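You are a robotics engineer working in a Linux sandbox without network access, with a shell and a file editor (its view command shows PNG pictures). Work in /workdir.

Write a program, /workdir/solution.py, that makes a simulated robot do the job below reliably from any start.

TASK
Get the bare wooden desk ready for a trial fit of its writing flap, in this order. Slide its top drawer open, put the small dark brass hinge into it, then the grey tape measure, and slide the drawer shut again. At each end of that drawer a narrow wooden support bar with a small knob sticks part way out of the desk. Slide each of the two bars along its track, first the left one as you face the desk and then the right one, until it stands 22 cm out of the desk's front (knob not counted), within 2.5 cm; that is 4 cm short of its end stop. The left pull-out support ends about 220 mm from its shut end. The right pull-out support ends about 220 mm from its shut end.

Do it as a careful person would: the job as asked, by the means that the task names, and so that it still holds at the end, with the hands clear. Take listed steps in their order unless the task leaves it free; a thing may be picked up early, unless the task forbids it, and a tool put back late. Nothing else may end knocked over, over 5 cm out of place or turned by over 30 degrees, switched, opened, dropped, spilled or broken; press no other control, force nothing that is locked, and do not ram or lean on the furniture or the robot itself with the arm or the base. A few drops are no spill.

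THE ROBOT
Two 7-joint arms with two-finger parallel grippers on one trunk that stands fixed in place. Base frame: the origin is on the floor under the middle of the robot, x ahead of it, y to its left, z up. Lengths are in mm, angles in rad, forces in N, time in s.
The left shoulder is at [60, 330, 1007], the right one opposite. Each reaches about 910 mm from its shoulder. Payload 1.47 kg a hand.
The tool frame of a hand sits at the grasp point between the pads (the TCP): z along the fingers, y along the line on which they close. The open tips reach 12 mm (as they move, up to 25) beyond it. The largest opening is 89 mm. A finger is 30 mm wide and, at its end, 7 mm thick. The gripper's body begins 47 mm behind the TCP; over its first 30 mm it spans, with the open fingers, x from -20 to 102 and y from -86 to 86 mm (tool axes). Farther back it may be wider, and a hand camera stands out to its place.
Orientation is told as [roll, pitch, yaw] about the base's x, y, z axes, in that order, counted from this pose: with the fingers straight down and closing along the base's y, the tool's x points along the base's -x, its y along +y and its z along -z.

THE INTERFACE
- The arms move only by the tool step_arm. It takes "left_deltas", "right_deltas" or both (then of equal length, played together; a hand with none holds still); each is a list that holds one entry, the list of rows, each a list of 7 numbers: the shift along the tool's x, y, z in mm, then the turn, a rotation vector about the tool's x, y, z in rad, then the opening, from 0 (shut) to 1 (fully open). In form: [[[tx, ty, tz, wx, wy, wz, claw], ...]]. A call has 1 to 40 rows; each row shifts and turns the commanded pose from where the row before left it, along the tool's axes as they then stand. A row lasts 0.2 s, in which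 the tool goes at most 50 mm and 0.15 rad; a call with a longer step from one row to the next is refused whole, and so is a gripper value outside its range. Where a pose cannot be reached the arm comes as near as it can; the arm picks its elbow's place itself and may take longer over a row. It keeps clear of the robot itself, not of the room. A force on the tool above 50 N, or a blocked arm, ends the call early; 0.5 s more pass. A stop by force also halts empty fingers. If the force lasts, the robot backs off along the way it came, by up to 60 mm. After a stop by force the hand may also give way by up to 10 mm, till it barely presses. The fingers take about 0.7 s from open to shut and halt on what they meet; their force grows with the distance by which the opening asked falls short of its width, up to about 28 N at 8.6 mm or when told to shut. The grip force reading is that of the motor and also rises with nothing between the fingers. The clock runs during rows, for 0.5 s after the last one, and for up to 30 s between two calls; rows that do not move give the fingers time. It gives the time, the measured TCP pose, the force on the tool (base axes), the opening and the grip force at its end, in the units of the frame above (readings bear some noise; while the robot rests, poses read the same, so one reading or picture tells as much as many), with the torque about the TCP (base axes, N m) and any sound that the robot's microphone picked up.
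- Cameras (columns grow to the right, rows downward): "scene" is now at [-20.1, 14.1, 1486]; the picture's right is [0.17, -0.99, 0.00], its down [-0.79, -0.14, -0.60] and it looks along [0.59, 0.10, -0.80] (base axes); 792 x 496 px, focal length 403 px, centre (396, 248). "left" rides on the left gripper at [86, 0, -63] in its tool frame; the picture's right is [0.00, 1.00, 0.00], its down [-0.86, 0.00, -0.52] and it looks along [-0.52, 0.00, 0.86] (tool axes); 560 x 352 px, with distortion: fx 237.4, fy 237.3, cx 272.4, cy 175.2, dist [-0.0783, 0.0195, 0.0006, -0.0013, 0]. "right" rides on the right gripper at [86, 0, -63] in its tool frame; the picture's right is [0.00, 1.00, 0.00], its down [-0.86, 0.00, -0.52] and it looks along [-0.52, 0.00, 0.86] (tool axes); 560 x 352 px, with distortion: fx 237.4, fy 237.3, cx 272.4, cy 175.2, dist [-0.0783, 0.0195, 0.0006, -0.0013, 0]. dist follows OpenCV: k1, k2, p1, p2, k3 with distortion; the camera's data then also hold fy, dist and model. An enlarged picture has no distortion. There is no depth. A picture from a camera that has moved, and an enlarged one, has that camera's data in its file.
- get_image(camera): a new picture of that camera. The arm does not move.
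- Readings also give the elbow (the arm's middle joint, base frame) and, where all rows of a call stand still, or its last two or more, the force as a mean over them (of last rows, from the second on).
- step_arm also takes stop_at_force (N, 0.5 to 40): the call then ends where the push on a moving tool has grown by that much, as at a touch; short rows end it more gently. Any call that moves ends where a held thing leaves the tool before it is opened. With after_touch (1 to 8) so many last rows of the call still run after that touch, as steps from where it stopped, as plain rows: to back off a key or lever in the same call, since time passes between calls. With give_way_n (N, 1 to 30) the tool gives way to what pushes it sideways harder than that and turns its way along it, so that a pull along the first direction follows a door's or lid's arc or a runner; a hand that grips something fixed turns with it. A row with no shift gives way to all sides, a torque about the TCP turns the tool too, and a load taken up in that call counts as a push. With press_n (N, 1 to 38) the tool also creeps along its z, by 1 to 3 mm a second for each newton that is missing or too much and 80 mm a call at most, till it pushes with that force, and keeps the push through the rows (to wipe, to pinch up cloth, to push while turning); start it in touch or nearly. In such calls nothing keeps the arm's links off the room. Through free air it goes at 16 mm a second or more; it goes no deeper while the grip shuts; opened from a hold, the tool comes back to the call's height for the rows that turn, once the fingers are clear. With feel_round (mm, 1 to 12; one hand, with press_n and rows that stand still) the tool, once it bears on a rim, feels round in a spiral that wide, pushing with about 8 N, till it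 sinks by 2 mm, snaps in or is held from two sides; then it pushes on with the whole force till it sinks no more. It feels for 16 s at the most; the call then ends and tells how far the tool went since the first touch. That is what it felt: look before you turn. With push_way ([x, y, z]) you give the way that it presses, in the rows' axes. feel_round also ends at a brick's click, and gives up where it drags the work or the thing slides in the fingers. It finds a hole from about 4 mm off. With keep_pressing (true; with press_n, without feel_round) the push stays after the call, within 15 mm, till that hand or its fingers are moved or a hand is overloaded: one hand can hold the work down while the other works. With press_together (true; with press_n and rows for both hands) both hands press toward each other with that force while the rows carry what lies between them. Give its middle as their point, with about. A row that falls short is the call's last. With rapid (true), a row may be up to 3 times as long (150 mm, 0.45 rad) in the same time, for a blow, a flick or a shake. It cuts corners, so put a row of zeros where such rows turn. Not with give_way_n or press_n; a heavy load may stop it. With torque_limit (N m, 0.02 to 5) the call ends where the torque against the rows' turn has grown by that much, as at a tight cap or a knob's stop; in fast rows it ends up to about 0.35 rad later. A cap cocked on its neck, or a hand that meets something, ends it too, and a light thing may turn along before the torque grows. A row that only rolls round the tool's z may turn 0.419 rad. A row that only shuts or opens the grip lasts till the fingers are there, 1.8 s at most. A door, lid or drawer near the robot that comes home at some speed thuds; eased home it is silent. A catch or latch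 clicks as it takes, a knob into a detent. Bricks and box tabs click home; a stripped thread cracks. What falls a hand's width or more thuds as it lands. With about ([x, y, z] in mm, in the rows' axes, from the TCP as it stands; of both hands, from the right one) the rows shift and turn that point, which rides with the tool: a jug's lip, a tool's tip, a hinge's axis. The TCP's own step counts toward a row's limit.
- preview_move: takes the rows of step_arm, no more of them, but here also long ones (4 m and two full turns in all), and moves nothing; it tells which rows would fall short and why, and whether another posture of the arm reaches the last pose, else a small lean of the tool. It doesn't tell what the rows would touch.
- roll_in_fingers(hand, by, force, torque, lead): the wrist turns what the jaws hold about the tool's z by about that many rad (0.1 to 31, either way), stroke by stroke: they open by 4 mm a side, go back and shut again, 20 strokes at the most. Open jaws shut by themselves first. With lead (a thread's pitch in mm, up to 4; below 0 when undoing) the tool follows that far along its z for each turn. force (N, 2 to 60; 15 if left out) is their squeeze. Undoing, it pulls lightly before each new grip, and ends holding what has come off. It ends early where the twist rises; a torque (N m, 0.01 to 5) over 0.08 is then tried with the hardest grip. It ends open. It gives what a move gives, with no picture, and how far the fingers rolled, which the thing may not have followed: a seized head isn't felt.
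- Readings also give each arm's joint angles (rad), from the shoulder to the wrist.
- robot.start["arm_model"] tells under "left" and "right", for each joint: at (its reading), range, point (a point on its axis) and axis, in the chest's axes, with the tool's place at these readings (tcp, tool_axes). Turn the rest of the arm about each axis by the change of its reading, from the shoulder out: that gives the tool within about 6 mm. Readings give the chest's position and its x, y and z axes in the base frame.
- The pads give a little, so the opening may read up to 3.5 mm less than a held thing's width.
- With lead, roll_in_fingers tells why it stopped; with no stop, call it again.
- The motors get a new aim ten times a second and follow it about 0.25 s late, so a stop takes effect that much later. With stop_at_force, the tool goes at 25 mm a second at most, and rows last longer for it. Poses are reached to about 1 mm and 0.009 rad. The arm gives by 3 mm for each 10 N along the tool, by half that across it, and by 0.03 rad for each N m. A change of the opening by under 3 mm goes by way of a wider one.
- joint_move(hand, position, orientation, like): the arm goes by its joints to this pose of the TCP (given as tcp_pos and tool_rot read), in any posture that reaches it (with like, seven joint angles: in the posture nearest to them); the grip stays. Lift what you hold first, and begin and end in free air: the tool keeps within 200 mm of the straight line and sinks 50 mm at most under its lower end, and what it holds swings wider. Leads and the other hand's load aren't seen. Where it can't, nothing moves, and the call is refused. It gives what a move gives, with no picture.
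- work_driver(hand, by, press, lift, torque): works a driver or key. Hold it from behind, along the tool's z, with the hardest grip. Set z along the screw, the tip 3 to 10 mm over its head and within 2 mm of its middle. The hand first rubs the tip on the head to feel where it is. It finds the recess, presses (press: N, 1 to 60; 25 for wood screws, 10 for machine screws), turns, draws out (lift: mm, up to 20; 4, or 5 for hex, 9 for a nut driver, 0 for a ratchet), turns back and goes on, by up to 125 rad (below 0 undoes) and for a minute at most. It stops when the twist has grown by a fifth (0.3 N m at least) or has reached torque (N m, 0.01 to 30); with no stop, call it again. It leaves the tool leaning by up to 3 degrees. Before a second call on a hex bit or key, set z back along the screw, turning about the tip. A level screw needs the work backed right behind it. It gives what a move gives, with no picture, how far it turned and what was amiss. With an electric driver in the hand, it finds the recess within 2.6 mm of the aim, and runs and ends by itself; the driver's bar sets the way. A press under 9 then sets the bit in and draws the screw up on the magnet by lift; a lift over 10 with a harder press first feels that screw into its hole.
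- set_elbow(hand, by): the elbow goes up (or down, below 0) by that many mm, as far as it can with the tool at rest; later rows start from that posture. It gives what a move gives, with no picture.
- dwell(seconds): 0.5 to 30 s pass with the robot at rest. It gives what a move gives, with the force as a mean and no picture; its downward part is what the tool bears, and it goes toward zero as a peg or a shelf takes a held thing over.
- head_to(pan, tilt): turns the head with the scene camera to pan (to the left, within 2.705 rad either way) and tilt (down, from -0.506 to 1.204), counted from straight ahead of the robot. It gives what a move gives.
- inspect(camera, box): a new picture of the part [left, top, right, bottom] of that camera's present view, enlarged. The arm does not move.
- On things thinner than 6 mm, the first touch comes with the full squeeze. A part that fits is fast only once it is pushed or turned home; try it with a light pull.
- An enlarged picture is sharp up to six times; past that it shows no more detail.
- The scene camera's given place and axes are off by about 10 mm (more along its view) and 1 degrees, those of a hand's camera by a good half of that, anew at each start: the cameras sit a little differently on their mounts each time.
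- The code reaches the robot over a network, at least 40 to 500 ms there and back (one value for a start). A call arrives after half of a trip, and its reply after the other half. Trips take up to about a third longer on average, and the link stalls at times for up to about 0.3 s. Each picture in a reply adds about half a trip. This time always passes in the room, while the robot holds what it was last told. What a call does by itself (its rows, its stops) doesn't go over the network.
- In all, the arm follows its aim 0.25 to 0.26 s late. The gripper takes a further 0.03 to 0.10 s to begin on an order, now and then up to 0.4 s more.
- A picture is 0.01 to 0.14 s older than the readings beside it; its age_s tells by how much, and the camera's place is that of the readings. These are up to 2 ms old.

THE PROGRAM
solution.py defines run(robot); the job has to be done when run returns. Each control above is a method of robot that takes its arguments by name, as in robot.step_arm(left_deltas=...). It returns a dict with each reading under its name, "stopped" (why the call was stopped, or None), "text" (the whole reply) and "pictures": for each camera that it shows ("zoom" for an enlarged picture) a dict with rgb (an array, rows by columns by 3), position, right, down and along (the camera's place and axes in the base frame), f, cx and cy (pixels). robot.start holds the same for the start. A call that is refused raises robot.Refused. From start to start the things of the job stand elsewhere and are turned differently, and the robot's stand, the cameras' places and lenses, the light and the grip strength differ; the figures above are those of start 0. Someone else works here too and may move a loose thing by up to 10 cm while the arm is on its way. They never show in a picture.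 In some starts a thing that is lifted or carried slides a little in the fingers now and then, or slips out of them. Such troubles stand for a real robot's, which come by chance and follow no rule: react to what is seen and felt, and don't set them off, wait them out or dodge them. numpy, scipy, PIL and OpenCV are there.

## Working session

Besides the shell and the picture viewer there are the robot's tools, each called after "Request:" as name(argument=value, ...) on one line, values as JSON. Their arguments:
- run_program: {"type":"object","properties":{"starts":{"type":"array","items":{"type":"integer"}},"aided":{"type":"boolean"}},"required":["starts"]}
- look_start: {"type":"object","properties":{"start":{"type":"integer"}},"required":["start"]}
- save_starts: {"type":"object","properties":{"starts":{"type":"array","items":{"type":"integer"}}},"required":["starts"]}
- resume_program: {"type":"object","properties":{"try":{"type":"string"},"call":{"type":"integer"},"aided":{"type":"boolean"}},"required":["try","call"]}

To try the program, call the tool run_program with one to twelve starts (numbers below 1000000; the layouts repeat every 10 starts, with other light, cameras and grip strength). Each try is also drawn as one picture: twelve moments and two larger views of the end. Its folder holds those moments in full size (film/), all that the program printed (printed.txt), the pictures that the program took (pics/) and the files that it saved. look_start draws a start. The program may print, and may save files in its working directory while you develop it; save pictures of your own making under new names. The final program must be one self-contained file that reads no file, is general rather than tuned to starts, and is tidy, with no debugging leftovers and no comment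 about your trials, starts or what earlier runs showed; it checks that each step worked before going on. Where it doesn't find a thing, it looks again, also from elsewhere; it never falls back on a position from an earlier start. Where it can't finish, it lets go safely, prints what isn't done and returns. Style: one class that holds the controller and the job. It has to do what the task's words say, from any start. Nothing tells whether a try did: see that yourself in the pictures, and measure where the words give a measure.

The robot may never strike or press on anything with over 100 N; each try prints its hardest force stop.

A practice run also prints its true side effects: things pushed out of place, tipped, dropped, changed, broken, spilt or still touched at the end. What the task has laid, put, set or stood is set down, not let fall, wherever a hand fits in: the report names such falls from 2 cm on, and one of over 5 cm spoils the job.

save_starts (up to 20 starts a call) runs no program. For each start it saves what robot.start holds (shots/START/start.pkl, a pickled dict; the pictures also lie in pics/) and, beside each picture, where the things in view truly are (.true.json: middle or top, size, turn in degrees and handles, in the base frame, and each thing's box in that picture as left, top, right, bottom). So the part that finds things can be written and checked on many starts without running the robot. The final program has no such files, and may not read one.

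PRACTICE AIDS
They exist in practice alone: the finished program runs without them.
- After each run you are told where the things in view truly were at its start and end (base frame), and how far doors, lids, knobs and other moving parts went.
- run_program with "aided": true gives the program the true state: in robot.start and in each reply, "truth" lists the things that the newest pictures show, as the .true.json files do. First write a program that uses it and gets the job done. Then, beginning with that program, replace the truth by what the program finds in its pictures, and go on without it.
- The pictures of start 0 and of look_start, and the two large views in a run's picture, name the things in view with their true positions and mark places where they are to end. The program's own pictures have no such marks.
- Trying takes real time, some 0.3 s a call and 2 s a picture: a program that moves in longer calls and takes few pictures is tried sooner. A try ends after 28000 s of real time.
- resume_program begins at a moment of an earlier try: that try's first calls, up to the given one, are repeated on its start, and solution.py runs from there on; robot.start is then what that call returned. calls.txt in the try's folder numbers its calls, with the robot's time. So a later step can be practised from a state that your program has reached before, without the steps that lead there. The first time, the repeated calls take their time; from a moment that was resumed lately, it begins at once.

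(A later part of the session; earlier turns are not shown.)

```bash
cd /workdir && wc -l dev/job.py solution.py && sed -n 1,330p dev/job.py
```

```text
  854 dev/job.py
  926 solution.py
 1780 total
"""Gets the desk ready: hinge and tape measure into the top drawer, then both support bars out.

Lengths are in mm and angles in degrees. Places are given in the desk's frame: its origin is on
the floor under the middle of the desk's front, x runs into the desk, y to the left and z up.
Everything is found by fitting the outline of its known shape to a colour cue in a picture.
"""
from contextlib import suppress
from functools import partial
from itertools import product
from types import SimpleNamespace as Record

import cv2
import numpy as np
from scipy.ndimage import gaussian_filter, map_coordinates, maximum_filter
from scipy.optimize import minimize
from scipy.spatial import ConvexHull
from scipy.spatial.transform import Rotation

SIDE = {"left": 1, "right": -1}
SHOULDER = np.array([60.0, 330, 1007])      # base frame, left arm
READY = np.array([330.0, 330, 1050])
PARKED = np.array([210.0, 570, 1050])
PARKED_JOINTS = [-0.5, -0.78, -0.33, 2.4, -0.23, 1.5, -0.7]
FULL_WIDTH = 89.0
WRIST_REACH = 649.0

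DESK_TOP = 760.0
DRAWER_FLOOR = 642.0
DRAWER_RIM = 738.0
DRAWER_KNOB = np.array([-22.0, 210, 686])   # left knob of the shut drawer
BAR_KNOB = np.array([-17.0, 388, 690])      # knob of the left bar at its shut end
BAR_GOAL = 220.0
FREE_HEIGHT = 885.0                         # a hand this high passes over all loose things
UP = np.array([0.0, 0, 1])
AHEAD = np.array([1.0, 0, 0])


# ---------------------------------------------------------------- geometry

def turn(yaw):
    return Rotation.from_euler("z", yaw, degrees=True).as_matrix()


def hand_axes(tilt, yaw=0.0):
    """Tool axes with the camera on the far side and the fingers leaning forward by tilt."""
    cos, sin = np.cos(np.radians(tilt)), np.sin(np.radians(tilt))
    return turn(yaw) @ np.array([[cos, 0, sin], [0, -1, 0], [sin, 0, -cos]])


def mirrored(point, hand):
    return point * [1, SIDE[hand], 1]


def raised(pose, height):
    return pose[0] + height * UP, pose[1]


def between(poses, step, twist=0.12):
    """Evenly spaced poses along straight lines through the given ones."""
    path = [poses[0]]
    for (start, axes), (end, end_axes) in zip(poses, poses[1:]):
        spin = Rotation.from_matrix(axes.T @ end_axes).as_rotvec()
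        count = max(np.linalg.norm(end - start) / step, np.linalg.norm(spin) / twist, 1)
        for part in np.linspace(0, 1, int(np.ceil(count)) + 1)[1:]:
            path.append((start + (end - start) * part,
                         axes @ Rotation.from_rotvec(spin * part).as_matrix()))
    return path


def grid(xs, ys, zs):
    return np.array(list(product(xs, ys, zs)), float)


def lathe(profile, axis):
    """Points of a round body, from (place along the axis, radius) pairs."""
    angles = np.linspace(0, 2 * np.pi, 20, endpoint=False)
    return np.roll([[place, radius * np.cos(a), radius * np.sin(a)]
                    for place, radius in profile for a in angles], axis, 1)


def faces(points):
    return np.unique(ConvexHull(points).equations.round(4), axis=0)


def clearance(points, solids):
    """How far the points stay outside the convex solids, each given by its faces."""
    return min(((points @ solid[:, :3].T + solid[:, 3]).max(1).min() for solid in solids),
               default=np.inf)


def tip_reach(width):
    """How far the fingertips, which swing on an arc, reach beyond the TCP."""
    return np.sqrt(55 ** 2 - (width / 2 - 9) ** 2) - 30


def finger_points(width, side):
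    depths = np.arange(0, 74, 6.1)
    thickness = np.interp(depths, (0, 25, 46, 61), (7, 10, 19, 41))
    return np.vstack([grid((-15, 0, 15), side * (width / 2 + np.linspace(0, thick, 3)),
                           [tip_reach(width) - depth]) for depth, thick in zip(depths, thickness)])


def hand_points(width):
    return np.vstack([finger_points(width, 1), finger_points(width, -1), HAND_BODY])


PALM = grid((-20, 0, 20), range(-45, 46, 15), [-47])
HAND_BODY = np.vstack([PALM, grid((-38, -13, 13, 38), range(-55, 56, 22), (-77, -105)),
                       grid((45, 70, 102), (-18, 0, 18), (-60, -95)),
                       lathe([(-back, 60) for back in range(130, 340, 40)], 2)])
CAMERA = np.array([86.0, 0, -63])
FINGER_EDGE = np.array([[15, 7, -20], [15, 7, 0], [15, 0.5, 0], [-15, 0, 0], [-15, 0, -30]])

DESK_SHAPE = np.vstack([grid((0, 440), (-420, 420), (50, 775)),
                        grid((205, 440), (-426, 426), (1045, 1060))])
DESK_SOLIDS = [faces(grid((227, 440), (-420, 420), (DESK_TOP, 1060))),
               faces(grid((203, 440), (-428, 428), (1038, 1075)))] + [
    faces(np.vstack([grid((0, 440), ys, (700, 780)), grid((203, 440), ys, [1060])]))
    for ys in ((398, 422), (-398, -422))]
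DRAWER_KNOB_SHAPE = lathe([(9, 9), (2, 16), (-1, 16), (-8, 8)], 0)
BAR_KNOB_SHAPE = lathe([(7, 4.5), (2, 8.5), (-1, 8.5), (-6, 6)], 0)
TAPE_SHAPE = np.vstack([lathe([(-17.5, 25), (-14, 34), (14, 34), (17.5, 25)], 1),
                        grid((-31, 31), (-14, 14), [-33.5])])

# The ways in which each loose thing can rest. A grip is (yaw of the hand to the thing, width);
# the turns are those after which the shape is easily mistaken for itself.
SHAPES = {
    "hinge": [Record(points=grid((-21.5, 21.5), (-25, 25), (1, 2)), height=5,
                     grips=((0, 50), (90, 43)), turns=(0, 90))],
    "tape measure": [Record(points=TAPE_SHAPE + 33.5 * UP, height=67,
                            grips=((0, 32), (90, 70)), turns=(0, 90)),
                     Record(points=TAPE_SHAPE[:, [0, 2, 1]] + 17 * UP, height=34,
                            grips=((0, 67), (90, 70)), turns=(0, 90, 180, 270))],
    "dish": [Record(points=lathe([(41, 74), (42, 74)], 2), height=84, grips=(), turns=(0,))],
}


# ---------------------------------------------------------------- pictures

def make_view(picture, frame):
    """An undistorted picture with its camera's place and axes in the given frame."""
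    origin, axes = frame
    lens = np.array([[picture["f"], 0, picture["cx"]],
                     [0, picture.get("fy", picture["f"]), picture["cy"]], [0, 0, 1.0]])
    rgb = np.asarray(picture["rgb"], np.float32)
    if picture.get("dist") is not None:
        maps = cv2.initUndistortRectifyMap(lens, np.array(picture["dist"], float), None, lens,
                                           rgb.shape[1::-1], cv2.CV_32FC1)
        rgb = cv2.remap(rgb, *maps, cv2.INTER_LINEAR, borderMode=cv2.BORDER_REPLICATE)
    return Record(rgb=cv2.GaussianBlur(rgb, (0, 0), 0.7), lens=lens,
                  eye=(np.array(picture["position"]) - origin) @ axes,
                  axes=np.array([picture["right"], picture["down"], picture["along"]]) @ axes,
                  covered=np.zeros(rgb.shape[:2], np.uint8))


def remounted(view, change):
    """The view with its camera shifted along its own axes and rolled about its line of sight."""
    return Record(**{**vars(view), "eye": view.eye + change[:3] @ view.axes,
                     "axes": turn(change[3]) @ view.axes})


def project(view, points):
    rays = (points - view.eye) @ (view.lens @ view.axes).T
    return rays[..., :2] / np.maximum(rays[..., 2:], 1.0)


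def outline(view, points):
    corners = cv2.convexHull(project(view, points).astype(np.float32))[:, 0].astype(float)
    return np.vstack([corners, corners[:1]])


def sample(field, pixels):
    return map_coordinates(field, [pixels[..., 1], pixels[..., 0]], order=1, cval=np.nan)


def softened(view, field, blur):
    """The blurred field, left undefined where the hand covers the picture."""
    soft = cv2.GaussianBlur(np.where(view.covered, 0, field).astype(np.float32), (0, 0), blur)
    return np.where(view.covered, np.nan, soft)


def contrast(field, lines, gap):
    """The mean step of the field across the lines, read gap pixels inside and outside them."""
    steps = []
    for line in lines:
        run = np.r_[0, np.cumsum(np.hypot(*np.diff(line, axis=0).T))]
        along = (np.arange(90) + 0.5) / 90 * run[-1]
        index = np.maximum(np.searchsorted(run, along), 1)
        way = (line[index] - line[index - 1]) / np.maximum(np.diff(run)[index - 1, None], 1e-9)
        pixels = line[index - 1] + way * (along - run[index - 1])[:, None]
        out = gap * way[:, ::-1] * [1, -1]
        steps.append(sample(field, pixels - out) - sample(field, pixels + out))
    return np.nan_to_num(steps).mean()


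def fit(view, field, lines, starts, spread, gaps):
    """The parameters for which lines(parameters) best follows the field's edges, and its score."""
    coarse = softened(view, field, 0.6 * gaps[0])
    best = np.array(max(starts, key=lambda start: contrast(coarse, lines(start), gaps[0])), float)
    for gap in gaps:
        soft = softened(view, field, 0.6 * gap)
        simplex = best + np.vstack([np.zeros(len(best)), np.diag(spread) * gap / gaps[0]])
        result = minimize(lambda guess: -contrast(soft, lines(guess), gap), best,
                          method="Nelder-Mead",
                          options={"initial_simplex": simplex, "xatol": 0.2, "fatol": 0.004})
        best = result.x
    return best, -result.fun


def warmth(rgb):
    return np.log((rgb[..., 0] + 8) / (rgb[..., 2] + 8))


def wood_cue(rgb, wood_warmth):
    return np.clip((warmth(rgb) - wood_warmth + 0.37) / 0.28, 0, 1)


def brass_cue(rgb, ground):
    olive = np.log((rgb + 8) / (ground + 8)) @ [-1.3, 2, -0.7]
    warm = np.clip((warmth(rgb) - warmth(ground) + 0.27) / 0.15, 0, 1)
    return np.clip(olive / 0.22, -0.2, 1.1) * warm


def dark_grey_cue(rgb, ground):
    rgb = rgb / ground * [150, 118, 84]
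    return (np.clip((30 - rgb[..., 0] + rgb[..., 2]) / 20, 0, 1)
            * np.clip((125 - rgb[..., 1]) / 35, 0, 1))


def steel_cue(rgb, ground):
    return np.clip((warmth(ground) - warmth(rgb) - 0.03) / 0.15, 0, 1)


# For each loose thing: its cue, the least score that counts and the finest detail in mm.
LOOKS = {"hinge": (brass_cue, 0.22, 1.5), "tape measure": (dark_grey_cue, 0.35, 3.0),
         "dish": (steel_cue, 0.26, 5.0)}


def require(condition, trouble):
    if not condition:
        raise RuntimeError(trouble)


class DeskJob:
    """The robot's controller and the job that it does."""

    def __init__(self, robot):
        self.robot = robot
        self.state = dict(robot.start)
        self.frame = (np.zeros(3), np.eye(3))       # the desk in the base frame
        self.mounts = {hand: (np.zeros(4), 0.0) for hand in SIDE}
        self.widths = {hand: FULL_WIDTH for hand in SIDE}
        self.busy = None                            # the hand that is not parked
        self.carrying = False
        self.drawer_out = 0.0
        self.things = {}
        self.tried = []                             # grasps that have been tried

    # ------------------------------------------------------------ the job

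    def run(self):
        steps = [("find the desk", self.find_desk, 3),
                 ("open the top drawer", self.open_drawer, 3),
                 ("put the hinge into the drawer", partial(self.stow, "hinge"), 10),
                 ("put the tape measure into the drawer", partial(self.stow, "tape measure"), 10),
                 ("shut the top drawer", partial(self.slide_drawer, 0.0, 4), 3),
                 ("slide the left bar out", partial(self.slide_bar, "left"), 3),
                 ("slide the right bar out", partial(self.slide_bar, "right"), 3)]
        for index, (label, step, tries) in enumerate(steps):
            if not any(self.attempt(label, step) for _ in range(tries)):
                print("Not done: " + "; ".join(name for name, _, _ in steps[index:]) + ".")
                return
        print("The job is done.")

    def attempt(self, label, step):
        try:
            step()
            return True
        except (RuntimeError, self.robot.Refused) as trouble:
            print(f"Trying to {label}: {trouble}.")
            return False
        finally:
            self.withdraw()

    def find_desk(self):
        """Places the desk with the head camera, then exactly by both knobs of its top drawer."""
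        for hand in SIDE:
            place, axes = self.pose(hand)
            aside = max(SIDE[hand] * self.in_base(place)[1], 200)
            self.go(hand, [(self.in_desk(mirrored(np.array([340, aside, 1050]), hand)), axes)])
            self.park(hand)
        self.frame = self.see_desk()
        knobs = []
        for hand in SIDE:
            knob = mirrored(DRAWER_KNOB, hand)
            edge = self.see_edge(self.look_down(60, knob[1], hand), knob[1], DESK_TOP, 0)
            require(edge is not None, "the desk's front edge is not in sight")
            self.frame = (self.in_base(edge * AHEAD), self.frame[1])
            knobs.append(self.in_base(self.see_drawer_knob(hand, knob, 0)))
        across = knobs[0] - knobs[1]
        require(abs(np.linalg.norm(across) - 2 * DRAWER_KNOB[1]) < 12,
                "the drawer's knobs are not as far apart as they should be")
        axes = turn(np.degrees(np.arctan2(-across[0], across[1])))
        self.frame = (np.mean(knobs, 0) - axes @ (DRAWER_KNOB * [1, 0, 1]), axes)

    def open_drawer(self):
        self.slide_drawer(float(np.clip(self.frame[0][0] - 380, 205, 240)), 12)

    def slide_drawer(self, goal, tolerance):
        """Slides the top drawer by the knob nearer to the robot's middle, and checks by sight."""
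        home = min((mirrored(DRAWER_KNOB, side) for side in SIDE),
                   key=lambda knob: abs(self.in_base(knob)[1]))
        hand = self.nearer_hand(home)
        knob = self.see_drawer_knob(hand, home, self.drawer_out)
        self.drawer_out = home[0] - knob[0]
        if abs(self.drawer_out - goal) <= tolerance:
            return
        axes = hand_axes(45)
        self.go(hand, [(knob + [-28, 0, 30], axes), (knob + [-22, 0, 7], axes)], width=62, step=30)
        require(self.touch(hand, (knob + [5, 0, 7], axes), step=3), "the drawer's front is not felt")
        self.go(hand, [(self.pose(hand)[0] - 5 * AHEAD, axes)])
        self.pinch(hand, 32, 6)
        start = self.pose(hand)[0]
        end = start + (self.drawer_out - goal) * AHEAD
        if goal > 0:
            self.move(hand, [(end, axes)], step=15, give_way_n=6)
        else:
            if self.drawer_out > 25:
                self.move(hand, [(end - 25 * AHEAD, axes)], step=15, give_way_n=6)
            place, axes = self.pose(hand)
```

```bash
cd /workdir && sed -n 330,620p dev/job.py
```

```text
            place, axes = self.pose(hand)
            self.touch(hand, (np.r_[end[0] + 8, place[1:]], axes), step=0.5, force=12)
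        self.drawer_out -= self.pose(hand)[0][0] - start[0]
        self.let_go(hand, 62)
        self.drawer_out = home[0] - self.see_drawer_knob(hand, home, self.drawer_out)[0]
        require(abs(self.drawer_out - goal) <= tolerance,
                f"the drawer stands {self.drawer_out:.0f} mm out")

    def slide_bar(self, hand):
        """Slides the support bar on that hand's side by its knob, and checks by sight."""
        knob = self.see_bar_knob(hand, 130)
        out = BAR_KNOB[0] - knob[0]
        if abs(out - BAR_GOAL) > 8:
            axes = hand_axes(15 if out > 70 else 40)
            grip = knob - axes @ [9, 0, 13]
            self.go(hand, [(grip + [-25, 0, 80], axes), (grip + [-10, 0, 30], axes)], width=49)
            require(not self.touch(hand, (grip, axes), step=5, force=5), "the way is not free")
            self.pinch(hand, 17, 5)
            start = self.pose(hand)[0]
            self.move(hand, [(start + (out - BAR_GOAL) * AHEAD, axes)], step=12, give_way_n=6)
            out -= self.pose(hand)[0][0] - start[0]
            self.let_go(hand, 49)
            out = BAR_KNOB[0] - self.see_bar_knob(hand, out)[0]
        require(abs(out - BAR_GOAL) <= 10, f"the bar stands {out:.0f} mm out")
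        print(f"The {hand} bar stands {out:.0f} mm out.")

    def stow(self, name):
        """Takes a thing from the writing surface, sets it down in the drawer and checks by sight."""
        self.search(name)
        if self.in_drawer(name):
            return
        self.survey(name)
        plan = self.plan_grasp(name)
        if plan is None:
            require(name == "hinge", "there is no room to grasp it")
            self.drag_clear(name)
            plan = self.plan_grasp(name)
            require(plan is not None, "there is no room to grasp it yet")
        self.grasp(name, plan)
        self.carry(plan)
        self.notice(self.look_down(*plan.slot[0][:2], plan.hand), name)
        require(self.in_drawer(name), "it is not to be seen in the drawer")

    def in_drawer(self, name):
        return name in self.things and self.things[name].place[2] == DRAWER_FLOOR

    def survey(self, name):
        """Looks from straight above at what lies on the writing surface, the named thing last."""
        for other in sorted(self.things, key=lambda other: other == name):
            x, y, z = self.things[other].place
            if z == DESK_TOP and other != "dish":
                self.notice(self.look_down(x, y), other)
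        require(name in self.things and not self.in_drawer(name), "it is no longer there")

    def grasp(self, name, plan):
        """Comes down on a thing, with a last look from just above it, and pinches it."""
        hand, planned = plan.hand, self.things[name]
        thin = planned.shape.height < 10
        self.tried.append(plan.kind)
        self.take_up(hand)
        self.go(hand, [plan.hover], width=plan.width)
        require(not self.touch(hand, raised(plan.pose, 15 if thin else 55), step=5),
                "something is in the hand's way")
        thing = self.locate(self.look(hand), name, planned)
        require(thing, "it is no longer there")
        turned = (thing.yaw - planned.yaw + 90) % 180 - 90
        require(np.linalg.norm(thing.place - planned.place) < 8 and abs(turned) < 10,
                "it is not where it was seen before")
        pose = self.grasp_pose(thing, plan.tilt, plan.yaw + turned, plan.size, plan.width)
        self.go(hand, [raised(pose, 10 if thin else 50)])
        if thin:
            require(self.touch(hand, raised(pose, -5)), "the writing surface is not felt")
            require(self.pose(hand)[0][2] - pose[0][2] < 1.8, "a finger has come down on something")
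        else:
            require(not self.touch(hand, pose, step=4), "a finger has come down on something")
        self.pinch(hand, plan.size, 3.5 if thin else 7)
        self.carrying = True

    def carry(self, plan):
        """Carries what the hand holds low over the desk and sets it on the drawer's floor."""
        hand = plan.hand
        self.go(hand, [raised(self.pose(hand), plan.lift)], step=12)
        self.go(hand, [plan.over_slot, raised(plan.slot, 25)], step=25)
        require(self.touch(hand, raised(plan.slot, -15), force=4), "the drawer's floor is not felt")
        self.carrying = False
        self.let_go(hand, plan.width, back=0)

    def drag_clear(self, name):
        """Slides a flat thing with the shut fingertips to where there is room to grasp it."""
        plan = self.plan_drag(name)
        require(plan is not None, "there is no room to grasp or to slide it")
        hand = plan.hand
        self.take_up(hand)
        self.go(hand, [plan.hover], width=0)
        require(not self.touch(hand, raised(plan.pose, 10), step=5), "something is in the hand's way")
        require(self.touch(hand, raised(plan.pose, -6)), "it is not felt")
        place, axes = self.pose(hand)
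        self.move(hand, [(place + plan.shift, axes)], step=6, press_n=6,
                  push_way=(axes.T @ -UP).tolist())
        self.things[name].place = self.things[name].place + plan.shift
        self.let_go(hand, 0, back=0)
        self.survey(name)

    # ------------------------------------------------------------ planning

    def solids(self, without):
        """The faces of all that a hand over the writing surface has to keep clear of."""
        loose = [self.body(thing) for name, thing in self.things.items() if name != without]
        return DESK_SOLIDS + [faces(np.vstack([points, points * [1, 1, 0] + DESK_TOP * UP]))
                              for points in loose if points[:, 2].min() > DRAWER_RIM]

    @staticmethod
    def body(thing):
        return thing.shape.points @ turn(thing.yaw).T + thing.place

    @staticmethod
    def room_along(poses, points, solids):
        return clearance(np.vstack([points @ axes.T + place
                                    for place, axes in between(poses, 20, 0.2)]), solids)

    def nearer_hand(self, point):
        return "left" if self.in_base(point)[1] > 0 else "right"

    def stretch(self, hand, pose):
        """The distance from the shoulder to the wrist with the hand in that pose."""
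        place, axes = pose
        arm = (self.in_desk(mirrored(SHOULDER, hand)) - place) @ axes + [0, 0, 247]
        return np.hypot(np.hypot(*arm[:2]) - 76, arm[2])

    def strain(self, hand, poses):
        """A cost that grows toward the end of the arm's reach, and is infinite beyond it."""
        spare = WRIST_REACH - max(self.stretch(hand, pose) for pose in poses)
        if spare < 10:
            return np.inf
        return max(0, 45 - spare) + (0 if hand == self.busy else 10)

    def reachable(self, hand, poses):
        first = [] if hand == self.busy else [self.ready_pose(hand)]
        rows = self.rows(hand, first + poses, step=np.inf, twist=np.inf)
        return "every row is in reach" in self.robot.preview_move(**{hand + "_deltas": [rows]})["text"]

    @staticmethod
    def grasp_pose(thing, tilt, yaw, size, width):
        """Takes a thick thing round its middle, a flat one with the tips' corners on the desk."""
        axes = hand_axes(tilt, yaw)
        if thing.shape.height > 10:
            return thing.place + (thing.shape.height / 2 + 4) * UP - axes @ [0, 0, 7], axes
        place = thing.place - axes @ [0.6 / np.tan(np.radians(tilt)) - 15, 0, tip_reach(size)]
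        place[2] = thing.place[2] - (axes @ [-15, 0, tip_reach(width)])[2]
        return place, axes

    def slot_pose(self, thing, tilt, pose):
        """Where to set a thing down in the drawer: straight ahead of it, beside what lies there."""
        taken = [other.place[1] for name, other in self.things.items() if self.in_drawer(name)]
        y = min((y for y in range(-240, 241, 5) if all(abs(y - other) > 95 for other in taken)),
                key=lambda y: abs(y - thing.place[1]))
        axes = hand_axes(min(tilt, 35))
        x = -22 - (axes @ [102, 0, -60])[0]
        return np.array([x, y, pose[0][2] - DESK_TOP + DRAWER_FLOOR]), axes

    def grasp_options(self, name, thing, solids):
        """All grasps of a thing that have room and lie within reach, with their costs."""
        for (rank, (offset, size)), flip, tilt in product(
                enumerate(thing.shape.grips), (0, 180), (12, 20, 30, 40, 50, 60)):
            yaw = (thing.yaw + offset + flip + 180) % 360 - 180
            if abs(yaw) > 110:
                continue
            width = min(FULL_WIDTH, size + (11 if thing.shape.height < 10 else 30))
            pose = self.grasp_pose(thing, tilt, yaw, size, width)
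            hover = raised(pose, FREE_HEIGHT - pose[0][2])
            room = self.room_along([hover, pose], hand_points(width), solids)
            if room < 2:
                continue
            for hand in SIDE:
                kind = (name, hand, size, tilt)
                cost = (25 * rank + abs(tilt - 20) / 2 + abs(yaw) / 4 + 3 * max(0, 10 - room)
                        + self.strain(hand, [hover, pose]) + 12 * self.tried.count(kind))
                if np.isfinite(cost):
                    yield Record(cost=cost, kind=kind, hand=hand, tilt=tilt, yaw=yaw, size=size,
                                 width=width, pose=pose, hover=hover)

    def plan_grasp(self, name):
        """The best grasp from which there is a free way into the drawer, or None."""
        thing, solids = self.things[name], self.solids(name)
        for plan in sorted(self.grasp_options(name, thing, solids), key=lambda plan: plan.cost):
            plan.slot = self.slot_pose(thing, plan.tilt, plan.pose)
            load = (self.body(thing) - plan.pose[0]) @ plan.pose[1]
            points = np.vstack([hand_points(plan.size), load])
            least = min(5, self.room_along([plan.pose], points, solids) - 1)
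            for plan.lift in (20, 50, 85):
                lifted = raised(plan.pose, plan.lift)
                plan.over_slot = raised(plan.slot, lifted[0][2] - plan.slot[0][2])
                if self.room_along([lifted, plan.over_slot], points, solids) > least:
                    if self.reachable(plan.hand, [plan.hover, plan.pose, lifted, plan.over_slot,
                                                  plan.slot]):
                        return plan
                    break
        return None

    def plan_drag(self, name):
        """The shortest free slide of a flat thing to a place with an easy grasp, or None."""
        thing, solids = self.things[name], self.solids(name)
        presses = []
        for tilt, yaw, hand in product((15, 30, 45, 60), range(-90, 91, 15), SIDE):
            axes = hand_axes(tilt, yaw)
            pose = (thing.place + 4 * UP - axes @ [-15, 0, tip_reach(0)], axes)
            hover = raised(pose, FREE_HEIGHT - pose[0][2])
            room = self.room_along([hover, pose], hand_points(0), solids)
            cost = tilt / 2 + abs(yaw) / 4 + 3 * max(0, 10 - room) + self.strain(hand, [hover, pose])
            if room > 2 and np.isfinite(cost):
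                presses.append(Record(cost=cost, hand=hand, pose=pose, hover=hover))
        presses.sort(key=lambda press: press.cost)
        body = self.body(thing)
        least = min(clearance(body, solids), 3) - 1
        shifts = grid(range(-140, 61, 20), range(-100, 101, 20), [0])
        for shift in sorted(shifts, key=np.linalg.norm)[1:]:
            goal = Record(**{**vars(thing), "place": thing.place + shift})
            swept = np.vstack([body + shift * part for part in np.linspace(0, 1, 8)])
            if (goal.place[0] < 45 or clearance(swept, solids) < least
                    or clearance(body + shift, solids) < 25
                    or all(plan.cost > 55 for plan in self.grasp_options(name, goal, solids))):
                continue
            for press in presses:
                way = [press.pose, (press.pose[0] + shift, press.pose[1])]
                way.append(raised(way[1], FREE_HEIGHT - way[1][0][2]))
                if (self.room_along(way, hand_points(0), solids) > 2
                        and self.reachable(press.hand, [press.hover] + way)):
                    return Record(**vars(press), shift=shift)
        return None

    # ------------------------------------------------------------ seeing

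    def see_desk(self):
        """The desk's frame from its silhouette in the head camera."""
        for pan in (0.0, 0.45, -0.45, 0.9, -0.9):
            self.call("head_to", pan=pan, tilt=0.85)
            view = make_view(self.picture("scene"), (np.zeros(3), np.eye(3)))
            warm = cv2.GaussianBlur(warmth(view.rgb), (0, 0), 1)
            wood = (warm > np.median(warm) + 0.25) & (view.rgb[..., 0] > 30)
            count, labels, stats, centres = cv2.connectedComponentsWithStats(wood.astype(np.uint8))
            if count < 2:
                continue
            largest = 1 + np.argmax(stats[1:, cv2.CC_STAT_AREA])
            ray = np.linalg.solve(view.lens @ view.axes, [*centres[largest], 1])
            middle = view.eye + ray * (730 - view.eye[2]) / ray[2]
            found, score = fit(
                view, wood_cue(view.rgb, np.median(warm[labels == largest])),
                lambda at: [outline(view, DESK_SHAPE @ turn(at[3]).T + at[:3])],
                [(*(middle - turn(yaw) @ [back, 0, 730]), yaw)
                 for back in (140, 200, 260) for yaw in range(-30, 31, 10)],
                (30, 30, 30, 5), (24, 12, 6, 3))
            if score > 0.4 and abs(found[2]) < 70:
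                return found[:3] * [1, 1, 0], turn(found[3])
        raise RuntimeError("the desk is not in sight")

    @staticmethod
    def front_cue(view):
        return wood_cue(view.rgb, np.percentile(warmth(view.rgb[:len(view.rgb) // 3]), 60))

    def see_edge(self, view, y, height, near):
        """The x of the wooden edge that stands against the floor around (near, y), or None."""
        ends = grid([0], (-75, 75), [0])
        (x, _), score = fit(view, self.front_cue(view),
                            lambda at: [project(view, ends @ turn(at[1]).T + [at[0], y, height])],
                            [(near + off, 0) for off in range(-70, 71, 4)], (3, 2), (5, 2.5))
        return x if score > 0.3 else None

    def see_drawer_knob(self, hand, knob, out):
        """Where one of the drawer's knobs is, seen from above, with the drawer about that far out."""
        for off in (0, 40, -40, 110, -110):
            view = self.look_down(25 - out - off, knob[1], hand)
            edge = self.see_edge(view, knob[1], DESK_TOP if out + off < 10 else DRAWER_RIM, -out - off)
            if edge is None or not 0 < view.eye[0] - edge < 50:
                continue
            (x, y), score = fit(
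                view, self.front_cue(view),
                lambda at: [outline(view, DRAWER_KNOB_SHAPE + knob + [at[0], at[1], 0])],
                [(edge, y) for y in range(-70, 71, 4)], (3, 3), (4, 2))
            if score > 0.18 and abs(x - edge) < 6:
                return knob + [edge, y, 0]
        raise RuntimeError("the drawer's knob is not in sight")

    def see_bar_knob(self, hand, out):
        """The brass knob of the bar on that hand's side, seen from straight above."""
        knob = mirrored(BAR_KNOB, hand)
        for elsewhere in (200, 60, 260, 0, 130):
            view = self.look_down(knob[0] - out - 15, knob[1], hand)
            (seen, y), score = fit(
                view, brass_cue(view.rgb, np.median(view.rgb, (0, 1))),
                lambda at: [outline(view, BAR_KNOB_SHAPE + knob + [-at[0], at[1], 0])],
                list(product(range(0, 270, 4), (-7, 0, 7))), (3, 3), (4, 2))
```

```bash
cd /workdir && sed -n 620,1000p dev/job.py
```

```text
                list(product(range(0, 270, 4), (-7, 0, 7))), (3, 3), (4, 2))
            if score > 0.22 and -15 < out - seen < 45:
                return knob + [-seen, y, 0]
            out = seen if score > 0.22 else elsewhere
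        raise RuntimeError("the bar's knob is not in sight")

    def search(self, name):
        """Looks for a thing from several places over the writing surface and the drawer."""
        self.things = {other: self.things[other] for other in self.things if self.in_drawer(other)}
        for y, x in product((0, 230, -230), (55, -self.drawer_out / 2, 130, 30 - self.drawer_out)):
            if self.notice(self.look_down(x, y), name):
                return
        raise RuntimeError("it is nowhere to be seen")

    def notice(self, view, name):
        """Tells whether a view shows the named thing; keeps the clearest sighting of the others."""
        self.things.pop(name, None)
        for other in SHAPES:
            thing = self.locate(view, other)
            if thing and (other not in self.things or thing.score > self.things[other].score):
                self.things[other] = thing
        return name in self.things

    def surfaces(self, view):
        """Grids of points on the writing surface and the drawer's floor, and which of them show."""
        for xs, ys, height in ((np.arange(5, 300, 5), np.arange(-380, 381, 5), DESK_TOP),
                               (np.arange(20 - self.drawer_out, 70, 5), np.arange(-325, 326, 5),
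                                DRAWER_FLOOR)):
            points = grid(xs, ys, [height]).reshape(len(xs), len(ys), 3)
            shows = sample(view.covered.astype(float), project(view, points)) == 0
            if height == DRAWER_FLOOR:
                slope = (view.eye[0] - points[..., 0]) / (view.eye[2] - height)
                rim, top = (points[..., 0] + slope * (z - height) for z in (DRAWER_RIM, DESK_TOP))
                shows &= (rim > 18 - self.drawer_out) & (np.maximum(rim, top) < 0)
            if shows.sum() > 100:
                yield points, shows

    def locate(self, view, name, known=None):
        """The best fit of a loose thing, or None; a known pose stands unless clearly bettered."""
        cue, least, detail = LOOKS[name]
        fits, again = [], None
        for points, shows in self.surfaces(view):
            pixels = project(view, points[shows]).round().astype(int)
            field = cue(view.rgb, np.median(view.rgb[pixels[:, 1], pixels[:, 0]], 0) + 1)
            middles = project(view, points + SHAPES[name][0].height / 2 * UP)
            plan = np.nan_to_num(sample(softened(view, field, 1), middles)) * shows
            size = np.ptp(SHAPES[name][0].points[:, 0]) / 5
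            blobs = gaussian_filter(plan, size / 4) - gaussian_filter(plan, size * 0.7)
            peaks = np.argwhere((blobs == maximum_filter(blobs, int(size))) & (blobs > 0.1))
            for peak in sorted(map(tuple, peaks), key=lambda peak: -blobs[peak])[:3]:
                fits += [self.fit_thing(view, field, shape, points[peak], detail)
                         for shape in SHAPES[name]]
            if known and known.place[2] == points[0, 0, 2]:
                again = self.fit_thing(view, field, known.shape, known.place, detail, known.yaw)
                fits.append(again)
        return max((thing for thing in fits if thing.score > least), default=None,
                   key=lambda thing: thing.score * (1.3 if thing is again else 1))

    @staticmethod
    def fit_thing(view, field, shape, near, detail, yaw=None):
        """Fits a shape close to a point: at any yaw, or close to the given one."""
        def lines(at):
            return [outline(view, shape.points @ turn(at[2]).T + [at[0], at[1], near[2]])]

        gap = max(1.5, detail * view.lens[0, 0] / np.linalg.norm(near - view.eye))
        refine = partial(fit, view, field, lines, spread=(2 * detail, 2 * detail, 10))
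        starts = [(*near[:2], yaw)]
        if yaw is None:
            around = np.array([-4, 0, 4]) * detail
            yaws = range(0, 180, 15) if len(shape.turns) > 1 else [0]
            rough, _ = refine(grid(near[0] + around, near[1] + around, yaws), gaps=(4 * gap, 2 * gap))
            starts = rough + grid([0], [0], shape.turns)
        at, _ = max((refine([start], gaps=(2 * gap, gap)) for start in starts),
                    key=lambda found: found[1])
        score = contrast(softened(view, field, 0.6 * gap), lines(at), 2 * gap)
        return Record(place=np.r_[at[:2], near[2]], yaw=at[2], shape=shape, score=score)

    def picture(self, camera):
        return self.call("get_image", camera=camera)["pictures"][camera]

    def look_down(self, x, y, hand=None):
        """Brings a hand's camera above a place, leaning the hand as its reach asks, and looks."""
        spot = np.array([min(x, 130), y, FREE_HEIGHT])
        hand = hand or self.nearer_hand(spot)
        away = np.linalg.norm((self.in_base(spot) - mirrored(SHOULDER, hand))[:2])
        axes = hand_axes(np.clip((away - 330) / 8, 10, 40))
        place = spot - axes @ CAMERA * [1, 1, 0]
        place -= max(0, self.stretch(hand, (place, axes)) - WRIST_REACH + 15) * 1.2 * AHEAD
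        self.take_up(hand)
        self.go(hand, [(place, axes)], width=FULL_WIDTH)
        return self.look(hand, calibrate=True)

    def look(self, hand, calibrate=False):
        """A hand camera's view, with its mount corrected and the hand itself masked."""
        view = make_view(self.picture(hand), self.frame)
        place, axes = self.pose(hand)
        width = self.state[hand + "_grip_width"]
        if calibrate:
            self.calibrate(hand, view, place, axes, width)
        view = remounted(view, self.mounts[hand][0])
        fingers = [finger_points(width - 3, side) for side in (1, -1)]
        for part in [np.vstack([PALM, PALM - [60, 0, 0]])] + [
                part for finger in fingers for part in (finger[:72], finger[63:])]:
            cv2.fillConvexPoly(view.covered, outline(view, part @ axes.T + place).astype(np.int32), 1)
        view.covered = cv2.dilate(view.covered, np.ones((5, 5), np.uint8))
        return view

    def calibrate(self, hand, view, place, axes, width):
        """Finds how a hand's camera sits on its mount from where the open fingertips show."""
        edge = FINGER_EDGE + [0, width / 2, tip_reach(width)]
        edges = [(edge * [1, -1, 1]) @ axes.T + place, edge[::-1] @ axes.T + place]
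        light = np.log(view.rgb.mean(2) + 8)
        mount = fit(view, np.clip(np.median(light) - light, 0, 1.2),
                    lambda change: [project(remounted(view, change), edge) for edge in edges],
                    grid((-6, 0, 6), (-6, 0, 6), range(-18, 31, 8)) @ np.eye(3, 4),
                    (3, 3, 4, 0.5), (8, 4, 1.5))
        if abs(mount[0][3]) < 2 and mount[1] > self.mounts[hand][1]:
            self.mounts[hand] = mount

    # ------------------------------------------------------------ moving

    def call(self, control, **arguments):
        reply = getattr(self.robot, control)(**arguments)
        self.state.update(reply)
        return reply

    def in_base(self, point):
        return self.frame[0] + self.frame[1] @ point

    def in_desk(self, point):
        return (point - self.frame[0]) @ self.frame[1]

    def pose(self, hand):
        axes = Rotation.from_euler("xyz", self.state[hand + "_tool_rot"]).as_matrix()
        return (self.in_desk(np.array(self.state[hand + "_tcp_pos"])),
                self.frame[1].T @ axes @ np.diag([-1.0, 1, -1]))

    def ready_pose(self, hand):
        return self.in_desk(mirrored(READY, hand)), self.frame[1].T @ hand_axes(0)

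    def rows(self, hand, poses, step, twist=0.12):
        path = between([self.pose(hand)] + poses, step, twist)
        return [np.r_[(end - start) @ axes, Rotation.from_matrix(axes.T @ end_axes).as_rotvec(),
                      self.widths[hand] / FULL_WIDTH].tolist()
                for (start, axes), (end, end_axes) in zip(path, path[1:])]

    def move(self, hand, poses, width=None, step=40, **feel):
        """Moves a hand through the poses; returns why it was stopped, or None."""
        if width is not None:
            self.widths[hand] = width
        rows = self.rows(hand, poses, step)
        for first in range(0, len(rows), 40):
            stopped = self.call("step_arm", **{hand + "_deltas": [rows[first:first + 40]]},
                                **feel)["stopped"]
            if self.carrying and ("left the tool" in (stopped or "")
                                  or self.state[hand + "_grip_width"] < 15):
                self.carrying = False
                raise RuntimeError("it has slipped out of the fingers")
            if stopped:
                return stopped
        return None

    def go(self, hand, poses, **how):
        """A move through free air, which has to arrive."""
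        stopped = self.move(hand, poses, **how)
        require(not stopped, stopped)
        require(np.linalg.norm(self.pose(hand)[0] - poses[-1][0]) < 10, "the arm falls short")

    def touch(self, hand, pose, step=2, force=3):
        """Feels its way toward a pose; tells whether the hand met something."""
        return self.move(hand, [pose], step=step, stop_at_force=force) is not None

    def set_width(self, hand, widths):
        self.widths[hand] = widths[-1]
        rows = [[0, 0, 0, 0, 0, 0, float(width / FULL_WIDTH)] for width in widths]
        return self.call("step_arm", **{hand + "_deltas": [rows]})["stopped"]

    def pinch(self, hand, size, tolerance):
        """Shuts the fingers slowly on something of about that size."""
        stopped = self.set_width(hand, [*np.arange(self.widths[hand] - 3.2, size - 10, -3.2), 0])
        require(not stopped, stopped)
        require(abs(self.state[hand + "_grip_width"] - size) < tolerance, "the grip has missed")

    def let_go(self, hand, width, back=12):
        """Opens the fingers to that width and lifts the hand out to free height."""
        self.set_width(hand, [width])
        place, axes = self.pose(hand)
        place = place + [-back, 0, 30]
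        self.go(hand, [(place, axes), (np.r_[place[:2], max(place[2], FREE_HEIGHT)],
                                       hand_axes(10) if back else axes)], step=30)

    def take_up(self, hand):
        """Makes that hand the working one, with the other one parked."""
        if self.busy != hand:
            self.withdraw()
            require(self.busy is None, f"the {self.busy} hand is in the way")
            self.busy = hand
            self.go(hand, [self.ready_pose(hand)], width=FULL_WIDTH)

    def park(self, hand):
        """Brings a hand to the robot's side, if it can in the posture that suits all its work."""
        place = mirrored(PARKED, hand)
        for _ in range(3):
            with suppress(self.robot.Refused):
                self.call("joint_move", hand=hand, position=place.tolist(),
                          orientation=[0, 0, np.pi], like=PARKED_JOINTS)
                return
        self.go(hand, [(self.in_desk(place), self.ready_pose(hand)[1])])

    def leave(self, hand):
        """Sets down or releases whatever a hand holds, and parks it."""
        if self.carrying:
            self.carrying = False
            self.touch(hand, raised(self.pose(hand), DRAWER_FLOOR - self.pose(hand)[0][2]),
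                       step=3, force=4)
        place = self.pose(hand)[0]
        if place[2] < FREE_HEIGHT - 15:
            width = self.state[hand + "_grip_width"] + (12 if self.widths[hand] == 0 else 0)
            on_knob = place[0] < -self.drawer_out or abs(place[1]) > 355
            self.let_go(hand, min(width, FULL_WIDTH), back=12 if on_knob else 0)
        self.go(hand, [self.ready_pose(hand)], width=FULL_WIDTH)
        self.park(hand)
        self.busy = None

    def withdraw(self):
        for _ in range(3):
            try:
                if self.busy:
                    self.leave(self.busy)
            except (RuntimeError, self.robot.Refused) as trouble:
                print(f"Trying to park the {self.busy} hand: {trouble}.")


def run(robot):
    DeskJob(robot).run()
```

```bash
cd /workdir && cat dev/wrap.py && cat dev/yawed.py && cat dev/ed.py && ls && ls -d */*025* 025* 2>/dev/null
```

```text
# ---- development wrapper
import sys, pickle, traceback, builtins
np.set_printoptions(precision=1, suppress=True, linewidth=200)
LOG = open("log.txt", "w", buffering=1)
def log(*a):
    builtins.print(*a, file=LOG)
def print(*a):
    builtins.print(*a); log("PRINT", *a)
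_fit = fit
def fit(view, field, lines, starts, spread, gaps):
    r = _fit(view, field, lines, starts, spread, gaps)
    who = sys._getframe(1).f_code.co_name
    if who != "fit_thing" and who != "<genexpr>":
        log("    fit", who, r[0], "%.2f" % r[1])
    return r

class Dev(DeskJob):
    n = 0
    count = 0
    truth = {}
    def call(self, control, **a):
        self.count += 1
        try:
            r = super().call(control, **a)
        except self.robot.Refused as e:
            log("REFUSED", control, e); raise
        t = r.get("truth")
        if t:
            self.truth = {**self.truth, **({x["name"]: x for x in t} if isinstance(t, list) else t)}
        who = [f.name for f in traceback.extract_stack()[:-1] if f.name not in ("_run_module_as_main", "_run_code", "run", "attempt", "<genexpr>", "move", "go", "<module>")][-3:]
        if control == "get_image":
            p = dict(r["pictures"][a["camera"]]); p["truth"] = self.truth
            p["st"] = {k: v for k, v in self.state.items() if k not in ("pictures", "truth", "arm_model")}
            p["frame"] = self.frame; p["mounts"] = dict(self.mounts); p["drawer_out"] = self.drawer_out; p["who"] = who
            pickle.dump(p, open("p%02d.pkl" % self.n, "wb")); log("  pic", self.n, a["camera"], who); self.n += 1
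        else:
            h = a.get("hand") or next((h for h in SIDE if h + "_deltas" in a), None)
            if h:
                p, R = self.pose(h)
                snd = [l for l in r["text"].split("\n") if "heard" in l]
                log("%3d t%.0f %s %s" % (self.count, self.state["time"], "/".join(who), h[0]), p,
                    "tilt %.0f yaw %.0f" % (np.degrees(np.arccos(min(1, -R[2, 2]))), np.degrees(np.arctan2(R[0, 1], -R[1, 1]))),
                    "w%.1f" % self.state[h + "_grip_width"], "F", np.array(self.state[h + "_ft_force"]), (r.get("stopped") or "").replace("the force on the tool changed by as much as was asked","touch")[:70], snd or "")
        return r
    def reachable(self, hand, poses):
        self.count += 1
        r = super().reachable(hand, poses); log("    reachable", hand, r); return r
    def true(self, name):
        t = self.truth.get({"hinge": "brass hinge", "dish": "steel parts dish"}.get(name, name))
        if not t: return ""
        y = t["yaw"]; c = np.array(t["centre"], float)
        if name == "hinge": c -= 10 * np.array([np.cos(np.radians(y)), np.sin(np.radians(y)), 0])
        return "true %s %.0f tilt %s" % (self.in_desk(c), y, t.get("tilt"))
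    def locate(self, view, name, known=None):
        old = LOOKS[name]; LOOKS[name] = (old[0], 0.1, old[2])
        try: r = super().locate(view, name, known)
        finally: LOOKS[name] = old
        if r: log("    see", name, r.place, "yaw %.0f h%d s%.2f" % (r.yaw, r.shape.height, r.score), "" if r.score > old[1] else "(weak)", self.true(name))
        return r if r and r.score > old[1] else None
    def plan_grasp(self, name):
        r = super().plan_grasp(name)
        log("    plan", r and {k: (round(float(v), 1) if isinstance(v, float) else v) for k, v in vars(r).items() if k in ("cost", "hand", "tilt", "yaw", "size", "lift")})
        return r
    def attempt(self, label, step):
        log("==", label)
        r = super().attempt(label, step)
        log("   frame", self.frame[0], "yaw %.2f" % np.degrees(np.arctan2(self.frame[1][1, 0], self.frame[1][0, 0])), "out %.1f" % self.drawer_out,
            {k: v.get("now") for k, v in self.truth.items() if "now" in v})
        return r

def run(robot):
    Dev(robot).run()


class Yawed:
    """Practice scaffold: tells all readings in a base frame turned by some degrees."""
    def __init__(self, robot, yaw):
        self.robot, self.R, self.Refused = robot, turn(yaw), robot.Refused
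        self.start = self.out(robot.start)
    def out(self, r):
        r = dict(r); r.pop("truth", None)
        for h in SIDE:
            if h + "_tcp_pos" in r:
                r[h + "_tcp_pos"] = (self.R @ r[h + "_tcp_pos"]).tolist()
                r[h + "_tool_rot"] = (Rotation.from_matrix(self.R) * Rotation.from_euler("xyz", r[h + "_tool_rot"])).as_euler("xyz").tolist()
        r["pictures"] = {c: {**p, **{k: (self.R @ p[k]).tolist() for k in ("position", "right", "down", "along")}} for c, p in (r.get("pictures") or {}).items()}
        return r
    def __getattr__(self, name):
        return lambda **a: self.out(getattr(self.robot, name)(**a))

def run(robot):
    Dev(Yawed(robot, 9 if robot.start["left_tcp_pos"][1] > 330 else -9)).run()
class Ed:
    def __init__(s,f='/workdir/dev/job.py'): s.f=f; s.s=open(f).read()
    def cut(s,a,b,new):
        i=s.s.index(a); j=s.s.index(b,i); s.s=s.s[:i]+new+s.s[j:]
    def rep(s,a,b):
        assert s.s.count(a)==1,(s.s.count(a),a); s.s=s.s.replace(a,b)
    def save(s): open(s.f,'w').write(s.s)
dev
pics
runs
shots
solution.py
start0
v
runs/025_start64
runs/025_start65
runs/025_start66
runs/025_start73
```

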